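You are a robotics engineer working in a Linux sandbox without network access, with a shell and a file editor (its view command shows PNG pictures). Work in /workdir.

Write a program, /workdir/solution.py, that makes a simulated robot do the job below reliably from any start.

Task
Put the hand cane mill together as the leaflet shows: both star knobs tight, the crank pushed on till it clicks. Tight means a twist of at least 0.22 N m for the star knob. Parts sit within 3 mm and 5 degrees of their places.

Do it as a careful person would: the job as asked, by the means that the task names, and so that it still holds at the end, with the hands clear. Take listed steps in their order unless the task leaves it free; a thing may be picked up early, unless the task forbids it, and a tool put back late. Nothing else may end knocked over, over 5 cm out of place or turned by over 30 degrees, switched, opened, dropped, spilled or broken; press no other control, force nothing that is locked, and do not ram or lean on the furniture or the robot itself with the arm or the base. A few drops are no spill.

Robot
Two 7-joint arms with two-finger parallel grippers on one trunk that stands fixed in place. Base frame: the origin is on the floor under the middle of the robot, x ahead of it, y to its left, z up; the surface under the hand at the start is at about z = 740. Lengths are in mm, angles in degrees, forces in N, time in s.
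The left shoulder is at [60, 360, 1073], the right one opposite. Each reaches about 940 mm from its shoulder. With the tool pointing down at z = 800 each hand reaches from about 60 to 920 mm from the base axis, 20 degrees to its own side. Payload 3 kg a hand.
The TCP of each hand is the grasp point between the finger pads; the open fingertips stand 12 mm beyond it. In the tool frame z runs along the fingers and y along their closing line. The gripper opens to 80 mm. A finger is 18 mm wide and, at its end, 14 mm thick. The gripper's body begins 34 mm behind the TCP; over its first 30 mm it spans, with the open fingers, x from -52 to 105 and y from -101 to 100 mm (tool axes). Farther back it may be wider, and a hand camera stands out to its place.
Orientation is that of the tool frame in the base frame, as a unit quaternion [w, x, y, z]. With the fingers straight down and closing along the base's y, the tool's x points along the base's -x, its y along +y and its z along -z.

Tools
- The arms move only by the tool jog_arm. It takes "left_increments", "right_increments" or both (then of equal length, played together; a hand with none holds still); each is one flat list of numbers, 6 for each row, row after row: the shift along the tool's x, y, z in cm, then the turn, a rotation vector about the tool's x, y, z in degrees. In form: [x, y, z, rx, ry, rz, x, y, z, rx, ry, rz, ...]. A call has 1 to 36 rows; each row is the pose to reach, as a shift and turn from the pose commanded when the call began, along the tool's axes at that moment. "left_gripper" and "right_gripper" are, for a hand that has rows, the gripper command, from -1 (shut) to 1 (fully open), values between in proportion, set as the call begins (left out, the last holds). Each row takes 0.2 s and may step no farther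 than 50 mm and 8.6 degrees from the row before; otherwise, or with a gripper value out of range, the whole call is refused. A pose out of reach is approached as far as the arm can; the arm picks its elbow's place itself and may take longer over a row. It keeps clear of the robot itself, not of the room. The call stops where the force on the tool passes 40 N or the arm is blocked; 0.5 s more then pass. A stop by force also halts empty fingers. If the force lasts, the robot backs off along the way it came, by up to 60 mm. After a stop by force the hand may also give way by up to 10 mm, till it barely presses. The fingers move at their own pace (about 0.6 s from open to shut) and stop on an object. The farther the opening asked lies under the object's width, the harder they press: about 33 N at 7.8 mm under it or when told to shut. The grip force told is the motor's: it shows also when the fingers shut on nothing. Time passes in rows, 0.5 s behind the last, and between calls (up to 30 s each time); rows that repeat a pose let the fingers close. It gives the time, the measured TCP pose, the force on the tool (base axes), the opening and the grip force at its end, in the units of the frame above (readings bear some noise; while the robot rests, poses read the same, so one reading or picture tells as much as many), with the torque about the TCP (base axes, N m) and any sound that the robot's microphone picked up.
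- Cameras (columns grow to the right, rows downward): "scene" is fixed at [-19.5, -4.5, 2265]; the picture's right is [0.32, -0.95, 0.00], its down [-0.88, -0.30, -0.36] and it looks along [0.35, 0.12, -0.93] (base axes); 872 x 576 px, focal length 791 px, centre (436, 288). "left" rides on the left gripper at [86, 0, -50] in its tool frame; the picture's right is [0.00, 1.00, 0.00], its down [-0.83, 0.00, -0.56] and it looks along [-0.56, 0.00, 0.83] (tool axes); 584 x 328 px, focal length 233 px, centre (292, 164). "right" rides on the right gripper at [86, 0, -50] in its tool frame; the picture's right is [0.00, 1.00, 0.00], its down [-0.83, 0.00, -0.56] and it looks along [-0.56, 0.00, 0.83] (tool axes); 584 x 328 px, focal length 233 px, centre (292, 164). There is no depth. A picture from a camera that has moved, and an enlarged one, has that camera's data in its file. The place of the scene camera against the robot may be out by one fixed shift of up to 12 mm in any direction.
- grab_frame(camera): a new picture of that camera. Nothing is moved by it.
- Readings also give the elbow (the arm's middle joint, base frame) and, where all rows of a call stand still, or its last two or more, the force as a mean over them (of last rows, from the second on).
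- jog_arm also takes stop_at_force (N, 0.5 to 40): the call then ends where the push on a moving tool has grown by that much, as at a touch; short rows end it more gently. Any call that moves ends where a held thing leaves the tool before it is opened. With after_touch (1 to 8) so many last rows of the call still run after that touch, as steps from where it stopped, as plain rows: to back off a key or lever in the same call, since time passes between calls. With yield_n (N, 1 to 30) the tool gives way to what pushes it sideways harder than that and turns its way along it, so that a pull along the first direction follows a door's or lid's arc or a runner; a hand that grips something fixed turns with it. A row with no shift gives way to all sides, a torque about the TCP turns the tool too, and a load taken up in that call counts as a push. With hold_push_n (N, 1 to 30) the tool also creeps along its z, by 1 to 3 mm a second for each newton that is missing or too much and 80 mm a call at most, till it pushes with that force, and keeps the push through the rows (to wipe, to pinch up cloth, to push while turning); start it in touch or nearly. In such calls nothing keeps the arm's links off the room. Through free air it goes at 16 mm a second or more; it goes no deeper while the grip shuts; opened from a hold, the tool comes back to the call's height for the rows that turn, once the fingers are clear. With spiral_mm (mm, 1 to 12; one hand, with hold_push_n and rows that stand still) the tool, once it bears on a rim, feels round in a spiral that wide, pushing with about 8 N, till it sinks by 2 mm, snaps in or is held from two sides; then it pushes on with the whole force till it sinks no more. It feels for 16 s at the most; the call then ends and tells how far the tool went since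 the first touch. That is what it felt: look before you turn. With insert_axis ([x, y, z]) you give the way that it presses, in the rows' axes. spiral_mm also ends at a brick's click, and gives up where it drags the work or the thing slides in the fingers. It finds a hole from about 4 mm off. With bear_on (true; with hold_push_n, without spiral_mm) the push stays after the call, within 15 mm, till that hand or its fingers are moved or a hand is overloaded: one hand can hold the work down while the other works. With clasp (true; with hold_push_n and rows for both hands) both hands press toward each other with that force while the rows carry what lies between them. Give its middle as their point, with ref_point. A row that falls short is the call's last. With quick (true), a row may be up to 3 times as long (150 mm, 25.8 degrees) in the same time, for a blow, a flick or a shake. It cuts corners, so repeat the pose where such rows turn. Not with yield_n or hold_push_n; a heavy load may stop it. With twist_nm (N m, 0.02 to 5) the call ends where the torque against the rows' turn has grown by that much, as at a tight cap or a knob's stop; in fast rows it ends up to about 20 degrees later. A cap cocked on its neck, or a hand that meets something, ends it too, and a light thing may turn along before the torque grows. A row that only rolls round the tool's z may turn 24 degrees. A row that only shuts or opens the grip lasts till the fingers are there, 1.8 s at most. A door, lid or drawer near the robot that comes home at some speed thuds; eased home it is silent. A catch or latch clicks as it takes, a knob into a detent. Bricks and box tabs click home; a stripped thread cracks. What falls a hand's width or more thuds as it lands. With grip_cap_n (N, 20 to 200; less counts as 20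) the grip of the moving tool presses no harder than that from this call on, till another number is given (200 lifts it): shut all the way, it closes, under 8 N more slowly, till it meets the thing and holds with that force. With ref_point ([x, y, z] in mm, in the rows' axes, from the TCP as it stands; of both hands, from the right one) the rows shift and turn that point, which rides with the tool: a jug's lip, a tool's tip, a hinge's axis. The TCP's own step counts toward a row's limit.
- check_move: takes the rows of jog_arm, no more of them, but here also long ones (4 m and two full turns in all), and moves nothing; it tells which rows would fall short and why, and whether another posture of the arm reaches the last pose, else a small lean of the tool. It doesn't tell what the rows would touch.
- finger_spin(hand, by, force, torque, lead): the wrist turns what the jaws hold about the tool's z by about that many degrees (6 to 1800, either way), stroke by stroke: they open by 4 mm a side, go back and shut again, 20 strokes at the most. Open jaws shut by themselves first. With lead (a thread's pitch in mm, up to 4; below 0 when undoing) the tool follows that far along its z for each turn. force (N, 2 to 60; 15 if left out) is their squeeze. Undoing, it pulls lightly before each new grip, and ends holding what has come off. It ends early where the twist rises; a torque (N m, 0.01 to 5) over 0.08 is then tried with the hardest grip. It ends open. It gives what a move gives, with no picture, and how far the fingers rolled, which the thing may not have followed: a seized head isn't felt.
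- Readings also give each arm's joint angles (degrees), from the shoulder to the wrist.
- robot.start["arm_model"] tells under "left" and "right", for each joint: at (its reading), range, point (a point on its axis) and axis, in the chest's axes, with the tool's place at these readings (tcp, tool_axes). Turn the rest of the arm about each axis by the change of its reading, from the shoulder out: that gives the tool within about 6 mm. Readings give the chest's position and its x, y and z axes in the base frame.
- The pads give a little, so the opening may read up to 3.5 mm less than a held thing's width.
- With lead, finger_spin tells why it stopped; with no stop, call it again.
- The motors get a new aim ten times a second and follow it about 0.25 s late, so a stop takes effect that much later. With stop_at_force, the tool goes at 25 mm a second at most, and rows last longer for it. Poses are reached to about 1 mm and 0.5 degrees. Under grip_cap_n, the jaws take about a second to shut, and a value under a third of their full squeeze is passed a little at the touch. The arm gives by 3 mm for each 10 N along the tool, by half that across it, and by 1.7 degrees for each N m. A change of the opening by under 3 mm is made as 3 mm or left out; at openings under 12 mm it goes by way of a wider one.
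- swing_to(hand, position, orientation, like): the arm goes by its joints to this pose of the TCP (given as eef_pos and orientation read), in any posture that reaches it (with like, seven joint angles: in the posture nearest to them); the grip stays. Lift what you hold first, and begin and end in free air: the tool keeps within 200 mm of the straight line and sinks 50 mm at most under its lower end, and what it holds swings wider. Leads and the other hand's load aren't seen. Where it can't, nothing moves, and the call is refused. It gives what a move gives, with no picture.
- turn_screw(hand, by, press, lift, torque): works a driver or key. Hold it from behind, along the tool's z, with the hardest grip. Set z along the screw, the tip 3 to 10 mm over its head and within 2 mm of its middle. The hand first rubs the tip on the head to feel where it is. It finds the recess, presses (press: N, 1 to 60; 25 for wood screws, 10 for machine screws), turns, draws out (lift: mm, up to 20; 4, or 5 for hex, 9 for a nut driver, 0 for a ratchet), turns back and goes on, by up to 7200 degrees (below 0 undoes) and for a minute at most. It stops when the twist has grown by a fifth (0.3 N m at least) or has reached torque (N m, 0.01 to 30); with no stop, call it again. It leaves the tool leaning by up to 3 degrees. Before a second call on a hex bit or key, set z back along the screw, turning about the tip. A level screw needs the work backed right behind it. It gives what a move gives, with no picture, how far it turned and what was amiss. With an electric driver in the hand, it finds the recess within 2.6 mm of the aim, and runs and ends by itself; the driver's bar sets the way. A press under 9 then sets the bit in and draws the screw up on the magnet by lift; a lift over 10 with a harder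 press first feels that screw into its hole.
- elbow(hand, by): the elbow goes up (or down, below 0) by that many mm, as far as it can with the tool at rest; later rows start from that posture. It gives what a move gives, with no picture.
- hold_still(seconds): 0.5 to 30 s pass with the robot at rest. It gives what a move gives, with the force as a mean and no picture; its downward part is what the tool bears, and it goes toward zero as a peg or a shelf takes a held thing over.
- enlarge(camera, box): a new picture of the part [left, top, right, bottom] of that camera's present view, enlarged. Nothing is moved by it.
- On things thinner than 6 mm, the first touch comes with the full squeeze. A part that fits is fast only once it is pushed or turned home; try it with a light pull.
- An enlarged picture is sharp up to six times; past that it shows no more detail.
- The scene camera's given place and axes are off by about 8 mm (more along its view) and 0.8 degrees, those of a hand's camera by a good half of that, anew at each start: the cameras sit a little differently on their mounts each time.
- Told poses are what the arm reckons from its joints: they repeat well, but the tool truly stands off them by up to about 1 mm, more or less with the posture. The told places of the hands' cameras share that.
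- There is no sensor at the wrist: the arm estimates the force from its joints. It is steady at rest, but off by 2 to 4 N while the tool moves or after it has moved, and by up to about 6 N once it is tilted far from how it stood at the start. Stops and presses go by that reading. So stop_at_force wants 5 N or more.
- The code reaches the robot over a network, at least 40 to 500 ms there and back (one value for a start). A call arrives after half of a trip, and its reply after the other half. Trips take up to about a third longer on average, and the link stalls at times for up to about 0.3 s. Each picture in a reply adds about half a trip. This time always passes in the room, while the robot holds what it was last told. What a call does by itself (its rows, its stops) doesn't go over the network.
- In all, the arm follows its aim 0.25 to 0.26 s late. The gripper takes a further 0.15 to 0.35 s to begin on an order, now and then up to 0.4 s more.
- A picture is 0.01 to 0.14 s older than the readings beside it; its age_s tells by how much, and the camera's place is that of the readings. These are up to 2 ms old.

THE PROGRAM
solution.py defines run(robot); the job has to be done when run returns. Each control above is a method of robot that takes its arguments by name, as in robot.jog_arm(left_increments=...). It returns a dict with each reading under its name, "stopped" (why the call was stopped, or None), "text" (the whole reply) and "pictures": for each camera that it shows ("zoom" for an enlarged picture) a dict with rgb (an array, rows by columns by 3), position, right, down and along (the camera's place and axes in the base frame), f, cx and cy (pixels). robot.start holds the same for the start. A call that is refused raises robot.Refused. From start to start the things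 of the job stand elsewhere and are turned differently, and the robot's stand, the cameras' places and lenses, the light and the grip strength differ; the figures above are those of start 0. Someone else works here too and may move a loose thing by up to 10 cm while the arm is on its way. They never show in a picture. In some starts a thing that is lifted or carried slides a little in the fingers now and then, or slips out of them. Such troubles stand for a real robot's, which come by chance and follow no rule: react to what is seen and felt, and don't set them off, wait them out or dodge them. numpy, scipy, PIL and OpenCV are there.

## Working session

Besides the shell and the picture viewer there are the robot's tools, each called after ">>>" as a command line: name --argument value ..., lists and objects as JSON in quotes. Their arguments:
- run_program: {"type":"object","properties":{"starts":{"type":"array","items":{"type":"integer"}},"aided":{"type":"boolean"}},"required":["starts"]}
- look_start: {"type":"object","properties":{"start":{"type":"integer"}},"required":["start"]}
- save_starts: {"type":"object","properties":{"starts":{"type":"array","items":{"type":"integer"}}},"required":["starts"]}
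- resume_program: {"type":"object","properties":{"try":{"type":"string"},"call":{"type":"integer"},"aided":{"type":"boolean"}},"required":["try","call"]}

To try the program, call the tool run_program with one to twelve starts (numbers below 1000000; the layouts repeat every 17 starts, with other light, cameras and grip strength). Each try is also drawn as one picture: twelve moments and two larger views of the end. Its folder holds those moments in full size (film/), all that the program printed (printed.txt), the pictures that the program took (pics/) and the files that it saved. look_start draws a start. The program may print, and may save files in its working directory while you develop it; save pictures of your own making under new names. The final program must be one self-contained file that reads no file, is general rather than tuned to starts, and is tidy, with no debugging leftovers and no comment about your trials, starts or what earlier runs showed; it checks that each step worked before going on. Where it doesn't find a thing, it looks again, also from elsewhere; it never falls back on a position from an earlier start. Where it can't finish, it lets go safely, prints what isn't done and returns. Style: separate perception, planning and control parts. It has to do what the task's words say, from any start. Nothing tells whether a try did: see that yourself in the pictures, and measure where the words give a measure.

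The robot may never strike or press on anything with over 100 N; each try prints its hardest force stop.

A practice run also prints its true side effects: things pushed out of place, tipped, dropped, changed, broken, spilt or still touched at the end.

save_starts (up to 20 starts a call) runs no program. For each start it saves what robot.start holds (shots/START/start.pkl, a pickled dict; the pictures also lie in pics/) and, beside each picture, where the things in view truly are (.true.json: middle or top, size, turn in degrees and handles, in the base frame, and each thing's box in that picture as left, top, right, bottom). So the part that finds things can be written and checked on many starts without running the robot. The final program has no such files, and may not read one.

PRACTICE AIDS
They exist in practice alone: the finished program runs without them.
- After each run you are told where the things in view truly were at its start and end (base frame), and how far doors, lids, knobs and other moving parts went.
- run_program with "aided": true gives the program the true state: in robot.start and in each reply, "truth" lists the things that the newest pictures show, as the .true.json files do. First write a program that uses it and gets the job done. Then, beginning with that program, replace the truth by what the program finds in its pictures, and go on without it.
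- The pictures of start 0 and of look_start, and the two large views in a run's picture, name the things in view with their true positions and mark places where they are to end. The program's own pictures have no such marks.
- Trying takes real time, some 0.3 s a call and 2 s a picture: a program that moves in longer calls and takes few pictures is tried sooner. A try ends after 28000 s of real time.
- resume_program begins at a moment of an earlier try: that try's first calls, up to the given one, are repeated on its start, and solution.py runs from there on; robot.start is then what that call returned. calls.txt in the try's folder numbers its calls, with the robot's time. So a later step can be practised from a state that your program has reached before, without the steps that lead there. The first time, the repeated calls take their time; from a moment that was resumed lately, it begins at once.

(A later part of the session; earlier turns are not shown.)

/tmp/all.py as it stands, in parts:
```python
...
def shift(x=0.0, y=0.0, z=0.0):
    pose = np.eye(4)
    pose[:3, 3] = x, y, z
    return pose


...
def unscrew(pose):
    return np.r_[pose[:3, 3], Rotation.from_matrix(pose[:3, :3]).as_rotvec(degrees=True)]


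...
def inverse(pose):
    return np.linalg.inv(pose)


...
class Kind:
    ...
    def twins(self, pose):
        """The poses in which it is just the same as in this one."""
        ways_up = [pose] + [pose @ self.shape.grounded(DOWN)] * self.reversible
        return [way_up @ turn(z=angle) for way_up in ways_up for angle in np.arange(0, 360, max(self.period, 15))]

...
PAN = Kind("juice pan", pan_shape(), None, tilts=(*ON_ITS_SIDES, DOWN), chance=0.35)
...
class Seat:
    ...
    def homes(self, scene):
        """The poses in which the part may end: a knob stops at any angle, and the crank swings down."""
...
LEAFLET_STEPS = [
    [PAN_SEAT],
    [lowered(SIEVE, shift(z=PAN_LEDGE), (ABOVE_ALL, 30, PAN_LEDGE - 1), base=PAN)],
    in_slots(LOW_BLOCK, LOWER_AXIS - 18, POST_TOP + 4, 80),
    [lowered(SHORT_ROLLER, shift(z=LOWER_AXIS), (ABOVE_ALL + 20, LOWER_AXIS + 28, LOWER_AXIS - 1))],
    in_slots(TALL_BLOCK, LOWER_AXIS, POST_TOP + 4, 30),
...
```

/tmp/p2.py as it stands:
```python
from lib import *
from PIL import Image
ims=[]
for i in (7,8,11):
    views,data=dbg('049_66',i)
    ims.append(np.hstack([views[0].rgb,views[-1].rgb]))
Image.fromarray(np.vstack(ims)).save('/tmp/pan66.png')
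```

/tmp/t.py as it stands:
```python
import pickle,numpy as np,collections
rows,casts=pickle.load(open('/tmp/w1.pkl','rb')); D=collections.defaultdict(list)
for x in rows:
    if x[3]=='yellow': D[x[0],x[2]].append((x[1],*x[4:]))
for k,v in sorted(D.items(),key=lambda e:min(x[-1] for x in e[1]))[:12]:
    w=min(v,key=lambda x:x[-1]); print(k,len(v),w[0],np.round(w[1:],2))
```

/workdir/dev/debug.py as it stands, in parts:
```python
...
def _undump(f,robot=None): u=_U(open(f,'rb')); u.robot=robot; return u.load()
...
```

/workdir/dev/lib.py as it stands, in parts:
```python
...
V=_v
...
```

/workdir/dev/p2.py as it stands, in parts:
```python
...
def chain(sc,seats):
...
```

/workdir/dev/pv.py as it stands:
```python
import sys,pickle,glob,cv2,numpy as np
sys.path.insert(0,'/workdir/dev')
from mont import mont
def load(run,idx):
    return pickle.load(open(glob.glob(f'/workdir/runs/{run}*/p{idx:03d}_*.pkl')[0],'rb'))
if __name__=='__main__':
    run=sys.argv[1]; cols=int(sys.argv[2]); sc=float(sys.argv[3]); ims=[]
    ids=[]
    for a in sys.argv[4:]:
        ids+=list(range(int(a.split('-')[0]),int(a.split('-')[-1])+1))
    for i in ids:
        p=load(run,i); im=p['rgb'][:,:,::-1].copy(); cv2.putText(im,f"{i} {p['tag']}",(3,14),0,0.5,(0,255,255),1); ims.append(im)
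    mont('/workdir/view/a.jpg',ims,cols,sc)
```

```bash
cd /workdir && sed -n 120,204p src/40_steps.py && sed -n 130,467p src/45_plan.py
```

```text
            + all_round(38, itertools.product((-10, 10), [0], deep), [0], 1)
            + all_round(25, itertools.product([0], (-15, 15), shallow), [90], 3)
            + all_round(38, itertools.product((-15, -6, 6, 15), [0], shallow), [0], 3))


def pan_moving_grips():
    """By a wall or, where it stands on its side, from its bottom to its rim."""
    return (all_round(2.5, [(0, 53.75, 22)], [0, 180]) + all_round(2.5, [(41.75, 0, 17)], [90, -90])
            + rolled(23.5, itertools.product((-37, 37), (0, -48), [11.75]), [90], 2))


def roller_moving_grips():
    return all_round(43.6, [(0, 12, 0)], [90, -90]) + all_round(43.6, [(0, -14, 0), (0, 34, 0)], [90, -90], 8)


def rough_grips(thing, exact):
    """Level grips, in which a part may turn as the fingers shut: at any heading over
    the middle of a small part, and in place of those exact grips that are a little aslant."""
    corners = apply(thing.pose, thing.kind.shape.corners)
    pads = (*thing.middle[:2], corners[:, 2].max() - 6.5)
    tools = [about_pads(pads, angle, tilt) for angle in range(0, 360, 15) for tilt in range(-45, 46, 15)]
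    ways = [(tool, 2 * abs((corners - pads) @ tool[:3, 1]).max()) for tool in tools]
    for twin, grip in itertools.product(thing.kind.twins(thing.pose), exact):
        tool = twin @ grip.pose
        if 5 < abs(roll := np.degrees(np.arctan2(tool[2, 1], -tool[2, 2]))) < 30:
            ways.append((tool @ shift(z=5) @ turn(x=roll) @ shift(z=-5), grip.width))
    return [Grip(inverse(thing.pose) @ tool, width, ROUGH) for tool, width in ways if width <= 72]


ROUGH = 30.0

# The grips with which a part can be put into its seat.
FITTING_GRIPS = {
    PAN: from_above(2.5, (0, 53.75, 26.5), [0, 180]),
    SIEVE: from_above(4.8, (0, 0, 17.5), [0], (4.3, 2, 6.6)),
    LOW_BLOCK: from_above(25, (0, 0, 20.8), [90], (-10, 10)),
    TALL_BLOCK: from_above(25, (0, 0, 50), [90], (-10, 10)),
    PINNED_BLOCK: from_above(25, (0, 0, 20.8), [90], (-8, 8)),
    SHORT_ROLLER: from_above(43.6, (0, 4, 3), [-90]),
    LONG_ROLLER: from_above(43.6, (0, 4, 3), [-90]),
    BUFFER: from_above(22, (0, 0, 18), [0]),
    BRIDGE: from_above(58, (0, 0, 13.5), [0]),
    KNOB: from_above(32.5, (0, 0, 24), [90]),
    COVER: from_above(72, (-7, 0, 145), [0]),
    CRANK: [Grip(shift(y=-20) @ turn(x=roll) @ about_pads((radius, 0, 2), 0, tilt), 7)
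            for roll in (0, 180) for radius, tilt in ((41, 29), (49, 22), (58, 15))],
}

# Further grips, with which a part can be moved to a better place on the table.
MOVING_GRIPS = {
    PAN: pan_moving_grips(),
    SIEVE: all_round(4.8, [(0, 0, 14)], [0]) + all_round(76.4, itertools.product([0], (-40, -20, 20, 40), [1.4]), [90]),
    LOW_BLOCK: block_moving_grips(17.8),
    TALL_BLOCK: block_moving_grips(49),
    PINNED_BLOCK: block_moving_grips(17.8) + all_round(8, [(0, 0, 27)], range(0, 180, 30), 4),
    SHORT_ROLLER: roller_moving_grips(),
    LONG_ROLLER: roller_moving_grips(),
    BUFFER: all_round(22, [(0, 0, 11)], [0]),
    BRIDGE: (all_round(58, [(0, 0, 10.5)], [0])
             + all_round(58, itertools.product((-45, -22, 22, 45), [0], [10.5]), [0], 8)),
    KNOB: all_round(32.5, [(0, 0, 20)], [90]) + all_round(35, [(0, 0, 17), (0, 0, 21)], [-15, 0, 15], 3),
    COVER: (all_round(72, itertools.product([0], [0], (133, 10, 72)), [0, 180])
            + all_round(32, itertools.product([0], (-30, 30), (133, 10, 72)), [90, -90], 2)
            + all_round(2, itertools.product([9], (-35, 35), (110, 25, 72)), [0, 180], 6)),
    CRANK: (all_round(7, [(50, -20, 0)], [0, 180]) + all_round(7, [(28, -20, 0)], [0, 180], 2)
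            + all_round(23.4, [(88.7, -42, 0), (0, -5, 0)], [90, -90], 3)),
}

# Yet further grips, by an edge or an end, for a large part that has fallen against something.
ROLLER_ENDS = (rolled(43.6, [(0, -30, 0), (0, 12, 0), (0, 36, 0)], (-30, 0, 30), 4)
               + rolled(51, [(0, 87, 0)], (-30, 0, 30), 8) + rolled(11.6, [(0, -62, 0), (0, 62, 0)], (-30, 0, 30), 8))
RESCUE_GRIPS = {
    PAN: (all_round(2.5, [(-24, 53.75, 18), (24, 53.75, 18)], [0, 180], 3)
          + all_round(2.5, [(41.75, -34, 18), (41.75, 34, 18)], [90, -90], 3)),
    SIEVE: rolled(2.8, [(31, 0, 1.4), (0, 42, 1.4), (-30, 42, 1.4), (30, 42, 1.4)], [90], 2),
    SHORT_ROLLER: ROLLER_ENDS,
    LONG_ROLLER: ROLLER_ENDS,
    BRIDGE: (rolled(10, [(0, 21, 5), (38, 21, 5), (60, 0, 5)], [90], 3)
             + all_round(58, [(62, 0, 5), (45, 0, 5), (30, 0, 14), (0, 0, 14)], [0, 180], 8)),
    COVER: (rolled(2, [(9, y, 142) for y in (-18, 0, 18)], [90], 3) + rolled(2, [(-14.8, 0, 7)], [0], 3)
            + all_round(2, [(6, -35, 8), (6, 35, 8)], [0, 180], 6)
            + all_round(72, itertools.product((-13, 13), [0], (138, 72, 5)), [0, 180], 4)),
    CRANK: (rolled(14, [(30, -20, 0), (55, -20, 0)], [90], 2)
            + rolled(23.4, [(88.7, -42, 0), (88.7, -80, 0), (0, -5, 0)], (0, 45, 90, 135), 5)),
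}

def lean(tool):
    """The angle of the tool from straight down."""
    return np.degrees(np.arccos(np.clip(-tool[2, 2], -1, 1)))


def route(linkage, joints, start, goal, carried, solids):
    """A way up, across and gently down on which the carried shapes, given in the tool's axes, pass over everything."""
    def clear(pose):
        return all(room(shape, pose @ within, solids, 20) >= 20 for shape, within in carried)

    across = linkage.way_across(joints, start, goal)
    lowest = max(min(start[2, 3], goal[2, 3]), TABLE + 60 + 4 * max(lean(start), lean(goal)))
    for height in lowest + np.arange(0, 450, 20):
        way = [linkage.within_reach(at_height(pose, max(height, pose[2, 3]))) for pose in across]
        if all(clear(pose) for pose in way):
            shares = np.linspace(0, 1, int(apart(way[-1], goal)[0] / 14) + 2)
            return [way[0], *way, *(blend(way[-1], goal, share) for share in shares)]
    raise Setback("there is no free way")


TIGHT = 1.5
HOVER = 65.0


def workable(tool, opening):
    """Whether the hand can come down to a pose as far as the table is concerned."""
    return lean(tool) < 62 and HAND_BODY.bottom(tool) > TABLE + 3 and fingers_shape(opening).bottom(tool) > TABLE + 0.8


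def stand_off(tool, grip, distance=HOVER):
    """The pose from which the hand comes to a grip: straight down or, onto a thin wall or with one
    finger lower than the other, along its fingers."""
    return tool @ shift(z=-distance) if grip.width < 3 or abs(tool[2, 1]) > 0.2 else shift(z=distance) @ tool


def crowding(opening, tool, grip, solids):
    """The cost of bringing the hand to a pose; infinite where it would touch something."""
    last = [stand_off(tool, grip, distance) for distance in (0, 12, 30, 60)]
    least = 12.0
    for pose in last + [shift(z=height) @ last[-1] for height in (25, 50, 75, 105)]:
        least = room(hand_shape(opening), pose, solids, least) if least >= TIGHT else 0
    return 24 / least if least >= TIGHT else np.inf


def release_height(seat, tool, opening, solids, gap=TIGHT):
    """How far over a seat the hand has to stop; infinite if that is more than the part may slide."""
    free = (height for height in np.arange(0, seat.slide + 1, 1.5)
            if room(hand_shape(opening), shift(z=height) @ tool, solids, TIGHT) >= gap)
    return next(free, np.inf)


def openings(grip):
    return [round(np.clip(grip.width + spare, 13, 80)) for spare in (14, 7)]


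def lets_by(kind, pose, grip):
    """Whether the open hand can come to a grip without touching the part itself."""
    hand, tool = hand_shape(openings(grip)[0]), pose @ grip.pose
    return all(room(hand, stand_off(tool, grip, distance), [(kind.shape, pose)], 2) > 0.5 for distance in (0, 20, 45))


def awkwardness(pose, grip):
    tool = pose @ grip.pose
    return grip.play + lean(tool) / 8 + 8 * abs(tool[2, 1])


def as_it_lies(kind, pose):
    return kind.shape.grounded(shift(*-pose[:3, 3]) @ pose)


def nearest_rest(thing):
    twins = thing.kind.twins(thing.pose)
    return max(thing.kind.rests, key=lambda rest: max(twin[2, :3] @ rest[2, :3] for twin in twins))


def is_propped(thing):
    """Whether a thing lies aslant, as it would not in the open."""
    return all(twin[2, :3] @ nearest_rest(thing)[2, :3] < 0.98 for twin in thing.kind.twins(thing.pose))


def more_upright(thing):
    """The resting poses in which a thing is clearly more upright than it is now."""
    uprightness = max(twin[2, 2] for twin in thing.kind.twins(thing.pose))
    return [rest for rest in thing.kind.rests if rest[2, 2] > uprightness + (0.01 if uprightness > 0.7 else 0.5)]


def landings(kind, rest, grip):
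    """The poses at the table's origin in which a hand with this grip can let go of a part so that it
    settles as in a resting pose, each with the angle by which it has to tip for that."""
    found, most = [], 45 if kind is SIEVE else 18
    for twin in kind.twins(rest):
        tool = twin @ grip.pose
        if abs(tool[2, 1]) < 0.88 and lean(tool) < 62 + most:
            for slant in sorted(range(-most, most + 1, 3), key=abs):
                pose = shift(z=TABLE) @ kind.shape.grounded(tool @ turn(y=slant) @ inverse(grip.pose))
                if workable(pose @ grip.pose, openings(grip)[0]):
                    found.append((pose, abs(slant)))
                    break
    return found


@dataclass
class Hold:
    """A way for the hand to be at a part: the part's pose, the opening of the free fingers, and the cost."""
    pose: np.ndarray
    opening: float
    cost: float


@dataclass
class Transfer:
    """Which hand takes a thing how, and where it lets go: in a seat, or else on the table."""
    thing: Thing
    hand: str
    grip: Grip
    take: Hold
    leave: Hold
    seat: Seat = None

    @property
    def cost(self):
        return self.take.cost + self.leave.cost


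def cheapest(options):
    possible = [option for option in options if option and np.isfinite(option.cost)]
    return min(possible, key=lambda option: option.cost, default=None)


class Planner:
    """Chooses hands, grips and places from what is known of the scene."""

    def __init__(self, scene, linkages):
        self.scene = scene
        self.linkages = linkages
        self.tried = []

    def strain(self, hand, tool, lift=HOVER):
        linkage = self.linkages[hand]
        return sum(linkage.strain(shift(z=height) @ tool) for height in (0, lift))

    def staleness(self, hand, tool):
        """The cost of reaching again for a place from which no part has come away for good."""
        count = sum(other == hand and in_place(tool, [earlier]) for other, earlier in self.tried[-12:])
        return 2 * count if count < 5 else np.inf

    def vantages(self, hand, thing):
        """Up to three poses on different sides from which a hand's camera shows most of a thing, the best first."""
        linkage, solids, rated = self.linkages[hand], self.scene.solids(thing), []
        facing = shift(*thing.middle) @ turn(z=linkage.bearing(thing.pose)[0])
        tall_part_astray = self.scene.missing([COVER, PAN]) or thing.doubtful and thing.kind in (COVER, PAN)
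        floor = TABLE + (155 if tall_part_astray else 12)
        for angle in range(0, 360, 30):
            for slant, height in itertools.product((0, 25, 45), (110, 170, 230)):
                tool = facing @ turn(y=-slant) @ turn(z=angle) @ shift(56 - 0.6 * height, 0, height) @ DOWN
                if (np.isfinite(strain := self.strain(hand, tool)) and linkage.wrist_room(tool, solids) > 20
                        and HAND_BODY.bottom(tool) > TABLE + 40 and hand_shape(80).bottom(tool) > floor
                        and room(hand_shape(80), tool, self.scene.solids() + self.scene.strangers, 22) >= 22):
                    effort = strain / 100 + height / 2000 + slant / 100
                    rated.append((share_in_sight(apply(tool, (86, 0, -50)), thing, solids) - effort, tool))
                    break
        chosen = []
        for _, tool in sorted(rated, key=lambda entry: -entry[0]):
            if all(apart(tool, other)[1] > 80 for other in chosen):
                chosen.append(tool)
        return chosen[:3]

    def table_hold(self, hand, poses, grip, solids):
        """The best way to take a grip on a part, or let go of it, at one of some poses."""
        wide, narrow = openings(grip)
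        linkage, options = self.linkages[hand], []
        for pose in poses:
            tool = pose @ grip.pose
            if (workable(tool, wide) and np.isfinite(strain := self.strain(hand, tool))
                    and linkage.wrist_room(tool, solids) > 3 and np.isfinite(linkage.strain(stand_off(tool, grip)))):
                cost, opening = crowding(wide, tool, grip, solids), wide
                if cost > 4:
                    cost, opening = min((cost, wide), (crowding(narrow, tool, grip, solids) + 2, narrow))
                doubt = 12 - room(hand_shape(wide), tool, self.scene.strangers)
                cost += strain + doubt / 3 + awkwardness(pose, grip) + self.staleness(hand, tool)
                options.append(Hold(pose, opening, cost))
        return cheapest(options)

    def is_open(self, seat, solids):
        """Whether none of the loose things among some solids lies in a seat or on the way into it."""
        loose = [thing.solid for thing in self.scene.things
                 if thing.loose and any(thing.pose is pose for _, pose in solids)]
        base = self.scene.fitted(seat.base).pose
        way = np.linspace(seat.stations[0], (0, 0, 0), 10)
        return all(room(seat.kind.shape, base @ shift(*offset) @ seat.pose, loose, 0) > -1 for offset in way)

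    def seat_hold(self, hand, seat, grip, solids):
        """The best way to let go of a part in its seat, or as near over it as the hand can get."""
        opening = openings(grip)[1]
        options = []
        for pose in seat.entries(self.scene) * self.is_open(seat, solids):
            tool = pose @ grip.pose
            if lean(tool) < 45 and np.isfinite(strain := self.strain(hand, tool, seat.stations[0][2])):
                options.append(Hold(pose, opening, strain + release_height(seat, tool, opening, solids) / 10))
        return cheapest(options)

    def fitters(self, thing, seat, solids):
        """The hands that can bring a part into a seat, if possible with the side up that is up now."""
        grips = FITTING_GRIPS[thing.kind]
        grips = [grip for grip in grips if lean(thing.pose @ grip.pose) < 45] or grips
        return [hand for hand in self.linkages if any(self.seat_hold(hand, seat, grip, solids) for grip in grips)]

    def fitting(self, thing, seat, solids):
        """The best way to bring a part from the table to a seat with one grip."""
        options = []
        for hand, grip in itertools.product(self.linkages, FITTING_GRIPS[thing.kind]):
            take = self.table_hold(hand, thing.kind.twins(thing.pose), grip, solids)
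            leave = take and self.seat_hold(hand, seat, grip, solids)
            options.append(leave and Transfer(thing, hand, grip, take, leave, seat))
        return cheapest(options)

    def free_spots(self, thing, hands, most=8):
        """Open places on the table within easy reach of some hands."""
        spots = np.array(list(itertools.product(range(300, 800, 30), range(-600, 630, 30), [TABLE])))
        usable = self.scene.table.clearance(spots) < -max(110, 40 + thing.kind.shape.radius)
        for hand in hands:
            usable &= abs(np.linalg.norm((spots - self.linkages[hand].shoulder)[:, :2], axis=1) - 560) < 170
        spots = spots[usable]
        taken = np.vstack([apply(pose, shape.wires[::3]) for shape, pose in self.scene.solids() + self.scene.strangers])
        free = np.minimum(cKDTree(taken[:, :2]).query(spots[:, :2])[0], 125 + thing.kind.shape.radius / 2)
        merit = free - 0.05 * np.linalg.norm(spots - thing.middle, axis=1)
        return spots[np.argsort(-merit)[:most]]

    def takes(self, thing, rest, grips, solids, most=6):
        """The best few ways for any hand to take a thing so that it can be left in a resting pose."""
        kind, poses = thing.kind, thing.kind.twins(thing.pose)
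        prospects, found = [], []
        for grip in grips:
            usable = [pose for pose in poses if workable(pose @ grip.pose, openings(grip)[0])]
            if usable and (slants := [slant for _, slant in landings(kind, rest, grip)]):
                prospects.append((min(slants) / 3, min(awkwardness(pose, grip) for pose in usable), grip, usable))
        for tipping, effort, grip, usable in sorted(prospects, key=lambda entry: sum(entry[:2])):
            if len(found) >= most and tipping + effort + 3 > found[0][0]:
                break
            if any(lets_by(kind, landing, grip) for landing, _ in landings(kind, rest, grip)):
                usable = [pose for pose in usable if lets_by(kind, pose, grip)]
                for hand in self.linkages:
                    if hold := self.table_hold(hand, usable, grip, solids):
                        found.append((hold.cost + tipping, hold, hand, grip))
                found.sort(key=lambda entry: entry[0])
        return [entry[1:] for entry in found[:most]]

    def leaves(self, thing, rest, hands, grip):
        """Ways for the first of some hands to leave a part in the open, where all of them reach it,
        each with the pose in which it comes to rest there."""
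        kind, solids = thing.kind, self.scene.solids(thing)
        ways = [(landing, slant) for landing, slant in landings(kind, rest, grip) if lets_by(kind, landing, grip)]
        for spot in self.free_spots(thing, hands):
            options = []
            for angle, (landing, slant) in itertools.product(range(0, 360, 30), ways):
                place = shift(*spot[:2]) @ turn(z=angle) @ shift(*-apply(rest, kind.shape.middle)[:2])
                if room(kind.shape, place @ landing, solids, 20) >= 20:
                    if leave := self.table_hold(hands[0], [place @ landing], grip, solids):
                        leave.cost += slant / 3
                        options.append((leave, place @ shift(z=TABLE) @ rest))
            yield from sorted(options, key=lambda option: option[0].cost)[:6]

    def shifts(self, thing, rest, grips, fitters):
        """Ways to move a part into the open, each with the pose in which it comes to rest there."""
        for take, hand, grip in self.takes(thing, rest, grips, self.scene.solids(thing)):
            for leave, settled in self.leaves(thing, rest, [hand] if hand in fitters else [hand, *fitters[:1]], grip):
                yield Transfer(thing, hand, grip, take, leave), settled

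    def refuge(self, transfer):
        """Where to put down a part that did not get to its goal: where it came from, or else in the open."""
        thing, hand, grip, origin = transfer.thing, transfer.hand, transfer.grip, transfer.take.pose
        hold = self.table_hold(hand, [origin], grip, self.scene.solids(thing))
        hold = hold or next(self.leaves(thing, as_it_lies(thing.kind, origin), [hand], grip), [transfer.take])[0]
        self.tried.append((hand, hold.pose @ grip.pose))
        return hold

    def is_handy(self, thing, seat, solids):
        """Whether a part lies so that it is easy to fit, or else to set more upright."""
        kind = thing.kind
        if transfer := self.fitting(thing, seat, solids):
            return transfer.take.cost < 8
        return any(self.takes(thing, rest, MOVING_GRIPS[kind], solids, 1) for rest in more_upright(thing))

    def moving(self, thing, seat=None, roughly=False):
        """A way to put a part down in the open; if a seat is given, so that it is nearer to being fitted."""
        kind, solids = thing.kind, self.scene.solids(thing)
        fitters = self.fitters(thing, seat, solids) if seat else []
        grips = FITTING_GRIPS[kind] + MOVING_GRIPS[kind] + RESCUE_GRIPS.get(kind, []) * roughly
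        ways = [(rest, grips, True) for rest in more_upright(thing) if seat]
        ways.append((nearest_rest(thing), grips, is_propped(thing)))
        if roughly:
            ways.append((as_it_lies(kind, thing.pose), grips + rough_grips(thing, grips), is_propped(thing)))
        for rest, grips, is_gain in ways if fitters or not seat else []:
            first = None
            for transfer, settled in itertools.islice(self.shifts(thing, rest, grips, fitters), 30):
                if not seat or self.is_handy(Thing(kind, settled), seat, solids):
                    return transfer
                first = first or transfer
            if first and is_gain:
                return first
        return None

    def clearing(self, thing, seat):
        """A way to move the loose part that is most in the hand's way, at a thing or at its seat."""
        seat_free = self.fitters(thing, seat, self.scene.solids(thing))
        fixed = [other.solid for other in self.scene.things if not other.loose]
        if not seat_free and not self.fitters(thing, seat, fixed):
            raise Setback(f"no hand can get at the place of the {thing.kind.name}")
        place = thing.middle if seat_free else seat.entries(self.scene)[0][:3, 3]

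        def distance(other):
            return np.linalg.norm((apply(other.pose, other.kind.shape.wires) - place)[:, :2], axis=1).min()

        others = [other for other in self.scene.things if other.loose and other is not thing and distance(other) < 125]
        others.sort(key=lambda other: distance(other) / (other.middle[2] - TABLE))
        ways = (self.moving(other, roughly=roughly) for roughly in (False, True) for other in others)
        return next(filter(None, ways), None)

    def next_transfer(self, seats):
        """What to do next towards filling some seats of one kind."""
        things = self.scene.loose(seats[0].kind)
        if not things:
            raise Setback(f"no {seats[0].kind.name} is to be seen")
        direct = {(thing, seat): self.fitting(thing, seat, self.scene.solids(thing))
                  for thing in things for seat in seats}

        def cost(pair):
            return direct[pair].cost if direct[pair] else 50

        pairings = [list(zip(some, order))
                    for some in itertools.permutations(things) for order in itertools.permutations(seats)]
        pair = min(min(pairings, key=lambda pairing: sum(map(cost, pairing))), key=cost)
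        transfer = direct[pair] or self.moving(*pair) or self.clearing(*pair) or self.moving(*pair, roughly=True)
        if not transfer:
            raise Mislaid(pair[0], "lies where no hand can get at it")
        self.tried.append((transfer.hand, transfer.take.pose @ transfer.grip.pose))
        return transfer
```

```bash
cd /workdir && cat dev/t.py; echo ------; cat dev/sub.py; echo -----; ls runs | tail -15; ls runs/060_start108353; wc -l runs/060_start108353/calls.txt; ls runs/060_start108353/pics | wc -l
```

```text
from p2 import *
from lib import _undump
for d in ((0,0,0),(0,-2.5,-2),(2,2,-2),(0,0,-3.5),(3,0,0),(0,0,4)):
    views,(sc,kind,spot,g,r)=_undump('runs/061_start108353/dbg/013.pkl'); seat=LEAFLET_STEPS[1][0]
    th=sc.things[-1]
    if not any(d): print([V(unscrew(inverse(seat.homes(sc)[0])@t),1) for t in kind.twins(th.pose)])
    th.pose=shift(*d)@seat.homes(sc)[0]; print(d,chain(sc,[seat]))
------
def sub(f,a,b):
    import glob
    f=glob.glob(f'/workdir/src/{f}*')[0] if f[0].isdigit() else f
    s=open(f).read(); assert s.count(a)==1,(f,s.count(a),a); open(f,'w').write(s.replace(a,b,1))
def cut(f,a,b,new):
    "replace from the start of a up to (not including) b"
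    import glob
    f=glob.glob(f'/workdir/src/{f}*')[0] if f[0].isdigit() else f
    s=open(f).read(); assert s.count(a)==1,(f,s.count(a),a); i=s.index(a); j=s.index(b,i+len(a)) if b else len(s); open(f,'w').write(s[:i]+new+s[j:])
-----
059_start98
059_start99
060_start108353
060_start219756
060_start331159
060_start40001
060_start442562
060_start51393
060_start553965
060_start62785
060_start665368
060_start74177
060_start85569
060_start96961
061_start108353
calls.txt
film
film.png
pics
printed.txt
solution.py
1186 runs/060_start108353/calls.txt
1578
```

```bash
cd /workdir && cat > dev/t.py <<'E'
from p2 import *
from lib import _undump
for d in ((0,0,0),(0,-2.5,-2),(2,2,-2),(0,0,-3.5),(3,0,0),(0,0,4)):
    views,(sc,kind,spot,g,r)=_undump('runs/061_start108353/dbg/013.pkl'); seat=LEAFLET_STEPS[1][0]
    for t in sc.things:
        if t.kind.name==PAN.name: t.kind=PAN
    th=sc.things[-1]
    if not any(d): print(th.kind.name,[V(unscrew(inverse(seat.homes(sc)[0])@t),1) for t in kind.twins(th.pose)])
    th.pose=shift(*d)@seat.homes(sc)[0]; print(d,chain(sc,[seat]))
E
timeout 550 dev/py dev/t.py 2>&1 | tail -20; sed -n 1,60p dev/p2.py; grep -n "_undump" -A12 dev/lib.py | head -40
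```

```text
pulp sieve ['[-1.0 0.0 -1.6 0.7 0.3 -0.3]', '[-1.0 0.0 -1.6 0.4 -1.0 179.7]']
(0, 0, 0) ['r8']
(0, -2.5, -2) ['l10']
(2, 2, -2) ['l13']
(0, 0, -3.5) ['r8']
(3, 0, 0) ['r8']
(0, 0, 4) ['r8']
from lib import *; from lib import _undump
st=pickle.load(open('shots/0/start.pkl','rb')); L={h:Linkage(st,h) for h in('left','right')}
def at_step(s,i):
    import glob
    fs=sorted(glob.glob(f'runs/057*/state{i:02d}_*.pkl')); sc=_undump(fs[s%len(fs)]).scene
    for t in sc.things:
        if t.kind.name==PAN.name: t.kind=PAN
    return sc
def settle_(th):
    r=nearest_rest(th); tw=max(th.kind.twins(th.pose),key=lambda t:t[2,:3]@r[2,:3])
    m=th.middle; R=tipped(tw[:3,:3]@r[2,:3]); th.pose=shift(z=TABLE)@th.kind.shape.grounded(shift(*m)@R@shift(*-m)@tw)
def chain(sc,seats):
    pl=Planner(sc,L); out=[]; seats=list(seats)
    for n in range(10):
        try: p=pl.next_transfer(seats)
        except Setback as e: return out+['FAIL']
        out.append(f"{p.hand[0]}{p.take.cost:.0f}" if p.seat else f"[{p.thing.kind.name[:3]}:{p.hand[0]}{p.take.cost:.0f} w{p.grip.width:.0f} t{lean(p.take.pose@p.grip.pose):.0f}>{lean(p.leave.pose@p.grip.pose):.0f}]")
        p.thing.pose=p.leave.pose
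        if p.seat:
            p.thing.loose=False; seats.remove(p.seat)
            if not seats: return out
        else: settle_(p.thing)
    return out+['LOOP']
if __name__=='__main__':
  rng=np.random.default_rng(int(sys.argv[1])); mode=sys.argv[2]
  for i in map(int,sys.argv[3:]):
    kind=LEAFLET_STEPS[i][0].kind
    for j,rest in enumerate(kind.rests):
      for rep in range(2):
        s=rng.integers(12); sc=at_step(s,i); seats=list(LEAFLET_STEPS[i])
        if len(seats)>1:
            seat=seats.pop(rng.integers(2)); th=sc.loose(kind)[0]; th.pose=seat.homes(sc)[0]; th.loose=False
        th=sc.loose(kind)[0]; c=th.middle if mode=='own' else sc.frame.middle
        while True:
            p=shift(*c[:2]+rng.uniform(-1,1,2)*(100 if mode=='own' else 170),TABLE)@turn(z=rng.uniform(0,360))@rest
            if room(kind.shape,p,sc.solids(th),3)>1 and sc.table.clearance(p[None,:3,3])[0]<-30: break
        th.pose=p; t=time.time(); r=chain(sc,seats)
        print(kind.name[:6],j,'s',s,V(apply(inverse(sc.frame.pose),p[:3,3])[:2] if mode!='own' else p[:2,3],0),' '.join(r),'%.0fs'%(time.time()-t),flush=True)
16:def dbg(run,i): return _undump(f"/workdir/runs/{run.replace('_','_start')}/dbg/{i:03d}.pkl")
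17-def level(p,z): return shift(*p[:2,3],z)@turn(z=heading(p))
18-V=_v
19-import re
20-def entries(run,pat):
21-    for f in sorted(glob.glob(f'/workdir/runs/{run}_start*/log.txt')):
22-        r=f.split('/')[-2].replace('start','')
23-        for l in open(f):
24-            if re.match(pat,l) and (m:=re.search(r'<(\d+)>',l)): yield r,int(m[1]),l.strip()
25-def picture(run,name):
26-    f=f"/workdir/runs/{run.replace('_','_start')}/pics/{name}"; j=json.load(open(f+'.json')); j['rgb']=cv2.imread(f+'.png')[:,:,::-1].copy(); return j
27-View.cast=np.float32([0,0]); Camera.cast=np.zeros(2)
```

```bash
cd /workdir && cat dev/debug.py | head -40; echo ----; cat dev/hooks.py | head -120
```

```text
# ---------------- development hooks (not part of the final program) ----------------
import pickle as _pk, time as _tm, traceback as _tb, os as _os, io as _io, resource as _rs
cv2.setNumThreads(1)
np.set_printoptions(suppress=True, precision=2, linewidth=200)
class _G: log=None; n=0; pic=0; t=0; img=0; job=None; truth=None
def _log(*a):
    if _G.log is None: _G.log=open('log.txt','w',buffering=1)
    print(*a,file=_G.log)
def _v(x,d=1): return '['+' '.join(f'{v:.{d}f}' for v in np.ravel(x))+']'
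class _Robot:
    def __init__(s,r): s._r=r; s.start=r.start; s.Refused=r.Refused
    def __getattr__(s,name):
        def f(**kw):
            _G.n+=1
            try: r=getattr(s._r,name)(**kw)
            except s._r.Refused as e: _log(f'  {_G.n} {name} REFUSED',e); raise
            _G.t=r.get('time',_G.t); _G.truth=r.get('truth') or _G.truth
            if name not in('grab_frame','enlarge'):
                h=kw.get('hand') or ('left' if 'left_increments' in kw else 'right')
                inc=kw.get(h+'_increments',[]); opt={k.replace(h+'_',''):(round(v,2) if isinstance(v,float) else v) for k,v in kw.items() if not k.endswith('increments') and k not in('hand','position','orientation','like')}
                extra={k:v for k,v in r.items() if not k.startswith(('left_','right_','chest','text','truth','pictures','time')) and 'joints allow' not in k and k!='stops so far' and not k.startswith('stopped in') and name!='elbow' and v is not None}
                _log(f"  {_G.n} {_G.t:.0f}s {h[0]} {name[:5]} n{len(inc)//6}",opt or '',_v(r[h+'_eef_pos']),'F',_v(r[h+'_force'],0),'M',_v(r[h+'_moment'],2),'w',r[h+'_grip_width'],'q',_v(r[h+'_joint angles'],0),('## '+str(extra).replace('the force on the tool changed by as much as was asked','TOUCH').replace('; the commanded pose is now the measured one','').replace('''; the commanded pose now lies on the row's line, as far along as the tool got''','')) if extra else '')
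            return r
        return f
_CONST={}
def _consts():
    if not _CONST:
        for k,v in list(globals().items()):
            if isinstance(v,Kind): _CONST['k'+v.name]=v; _CONST['s'+v.name]=v.shape
        for i,st in enumerate(LEAFLET_STEPS):
            for j,se in enumerate(st): _CONST[f'seat{i}_{j}']=se
    return _CONST
class _P(_pk.Pickler):
    def persistent_id(s,o):
        if isinstance(o,_Robot): return 'robot'
        if isinstance(o,(Kind,Shape,Seat)):
            for k,v in _consts().items():
                if v is o: return k
----
def _state(s,seats):
    _G.job=s; i=[k for k,x in enumerate(LEAFLET_STEPS) if seats[0] in x][0]
    if all(x in s.filled for x in seats): return
    s.__dict__.pop('prepare',None); _dump(s,f'state{i:02d}_c{_G.n}.pkl'); _log(f'==== STEP {i} {seats[0].kind.name} call {_G.n} t {_G.t}')
    if i>=_STOP: raise SystemExit('stop')
_wrap(Job,'do_step',_state)
_wrap(Job,'prepare',lambda s:setattr(_G,'job',s))
_wrap(Setback,'__init__',lambda s,*a:_log('!! SETBACK',*a))
_wrap(Scene,'take_stock',None,lambda r,b,s,c,v:_log('stock',c.name,_shot('stock',[v],s.solids()+s.strangers),' '.join(f"{t.kind.name[:4]}{t.score*100:.0f}" for t in s.things),'strangers',[(_v(sh.middle[:2],0),round(sh.radius)) for sh,_ in s.strangers]))
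_wrap(Scene,'refresh',lambda s,*a:list(s.things),lambda r,b,s,c,v:[_log('refresh',c.name,'gone' if t in b else 'new',t.kind.name,_v(t.middle,0),'%.2f'%t.score,'up',_v(t.pose[2,:3]),_tr(t)) for t in b+s.things if (t in b)!=(t in s.things)])
_wrap(globals(),'calibrate',None,lambda r,b,views,fr:_log('calib',_v(unscrew(r[0]),2),'frame',_v(unscrew(r[1]),2),'score %.2f'%rated(views,FRAME,r[1]).score,_shot('cal',views,[(FRAME.shape,r[1])],fr)))
_wrap(Camera,'align',None,lambda r,b,c,*a:_log('align',r,_v(unscrew(c.correction),2)))
_wrap(Scene,'inspect',None,lambda r,b,s,views,th:_log('inspect',th.kind.name[:6],'' if r.kind is th.kind else '->'+r.kind.name,'%.2f'%r.score,_d(th.pose,r.pose),_tr(r),_shot('insp',views,[r.solid],(s,th))))
_wrap(globals(),'held_pose',None,lambda r,b,views,th,tool,op,others:_log('held',th.kind.name[:6],'%.2f'%r.score,_v(unscrew(inverse(tool)@r.pose@inverse(th.pose)@tool)),_tr(r),_shot('held',views,[r.solid],(th,tool,others))))
_wrap(Scene,'remeasure',None,lambda r,b,s,views,th:_log('remeasure',th.kind.name[:6],r is not th.pose,_d(th.pose,r)))
_wrap(Scene,'touch_up',lambda s,v,th:th.pose,lambda r,b,s,views,th:_log('touch_up',th.kind.name[:6],_d(b,th.pose)))
_wrap(Scene,'confirm',lambda s,v,th,*a:th.pose,lambda r,b,s,views,th,*a:_log('confirm',th.kind.name[:6],r,'%.2f'%th.score,'vis %.2f'%share_in_sight(views[0].eye,th,s.solids(th)+views[0].blockers),_d(b,th.pose),_tr(th),_shot('conf',views,[th.solid],(s,th,b))))
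_wrap(Scene,'leads',None,lambda r,b,s,views,kind,place:_log('leads',kind.name[:6],[_v(p,0) for p in r],_shot('leads',views,[],(s,kind))))
_wrap(Scene,'identify',None,lambda r,b,s,views,kind,spot,g:_log('identify',kind.name[:6],_v(spot,0),r,*((s.things[-1].kind.name[:6],'%.2f'%s.things[-1].score,_v(s.things[-1].middle,0),'up',_v(s.things[-1].pose[2,:3],2),_tr(s.things[-1])) if r else ()),_shot('id',views,[s.things[-1].solid]*int(r),(s,kind,spot,g,r))))
_wrap(Planner,'next_transfer',None,lambda p,b,*a:_log('PLAN',p.thing.kind.name,p.hand,'seat' if p.seat else 'MOVE','from',_v(p.take.pose[:2,3],0),'to',_v(p.leave.pose[:3,3],0),'cost %.0f+%.0f'%(p.take.cost,p.leave.cost),'w',p.grip.width,'lean %.0f'%lean(p.take.pose@p.grip.pose)))
_wrap(Scene,'pan_error',None,lambda r,b,*a:_log('pan_error',_v(r)))
```

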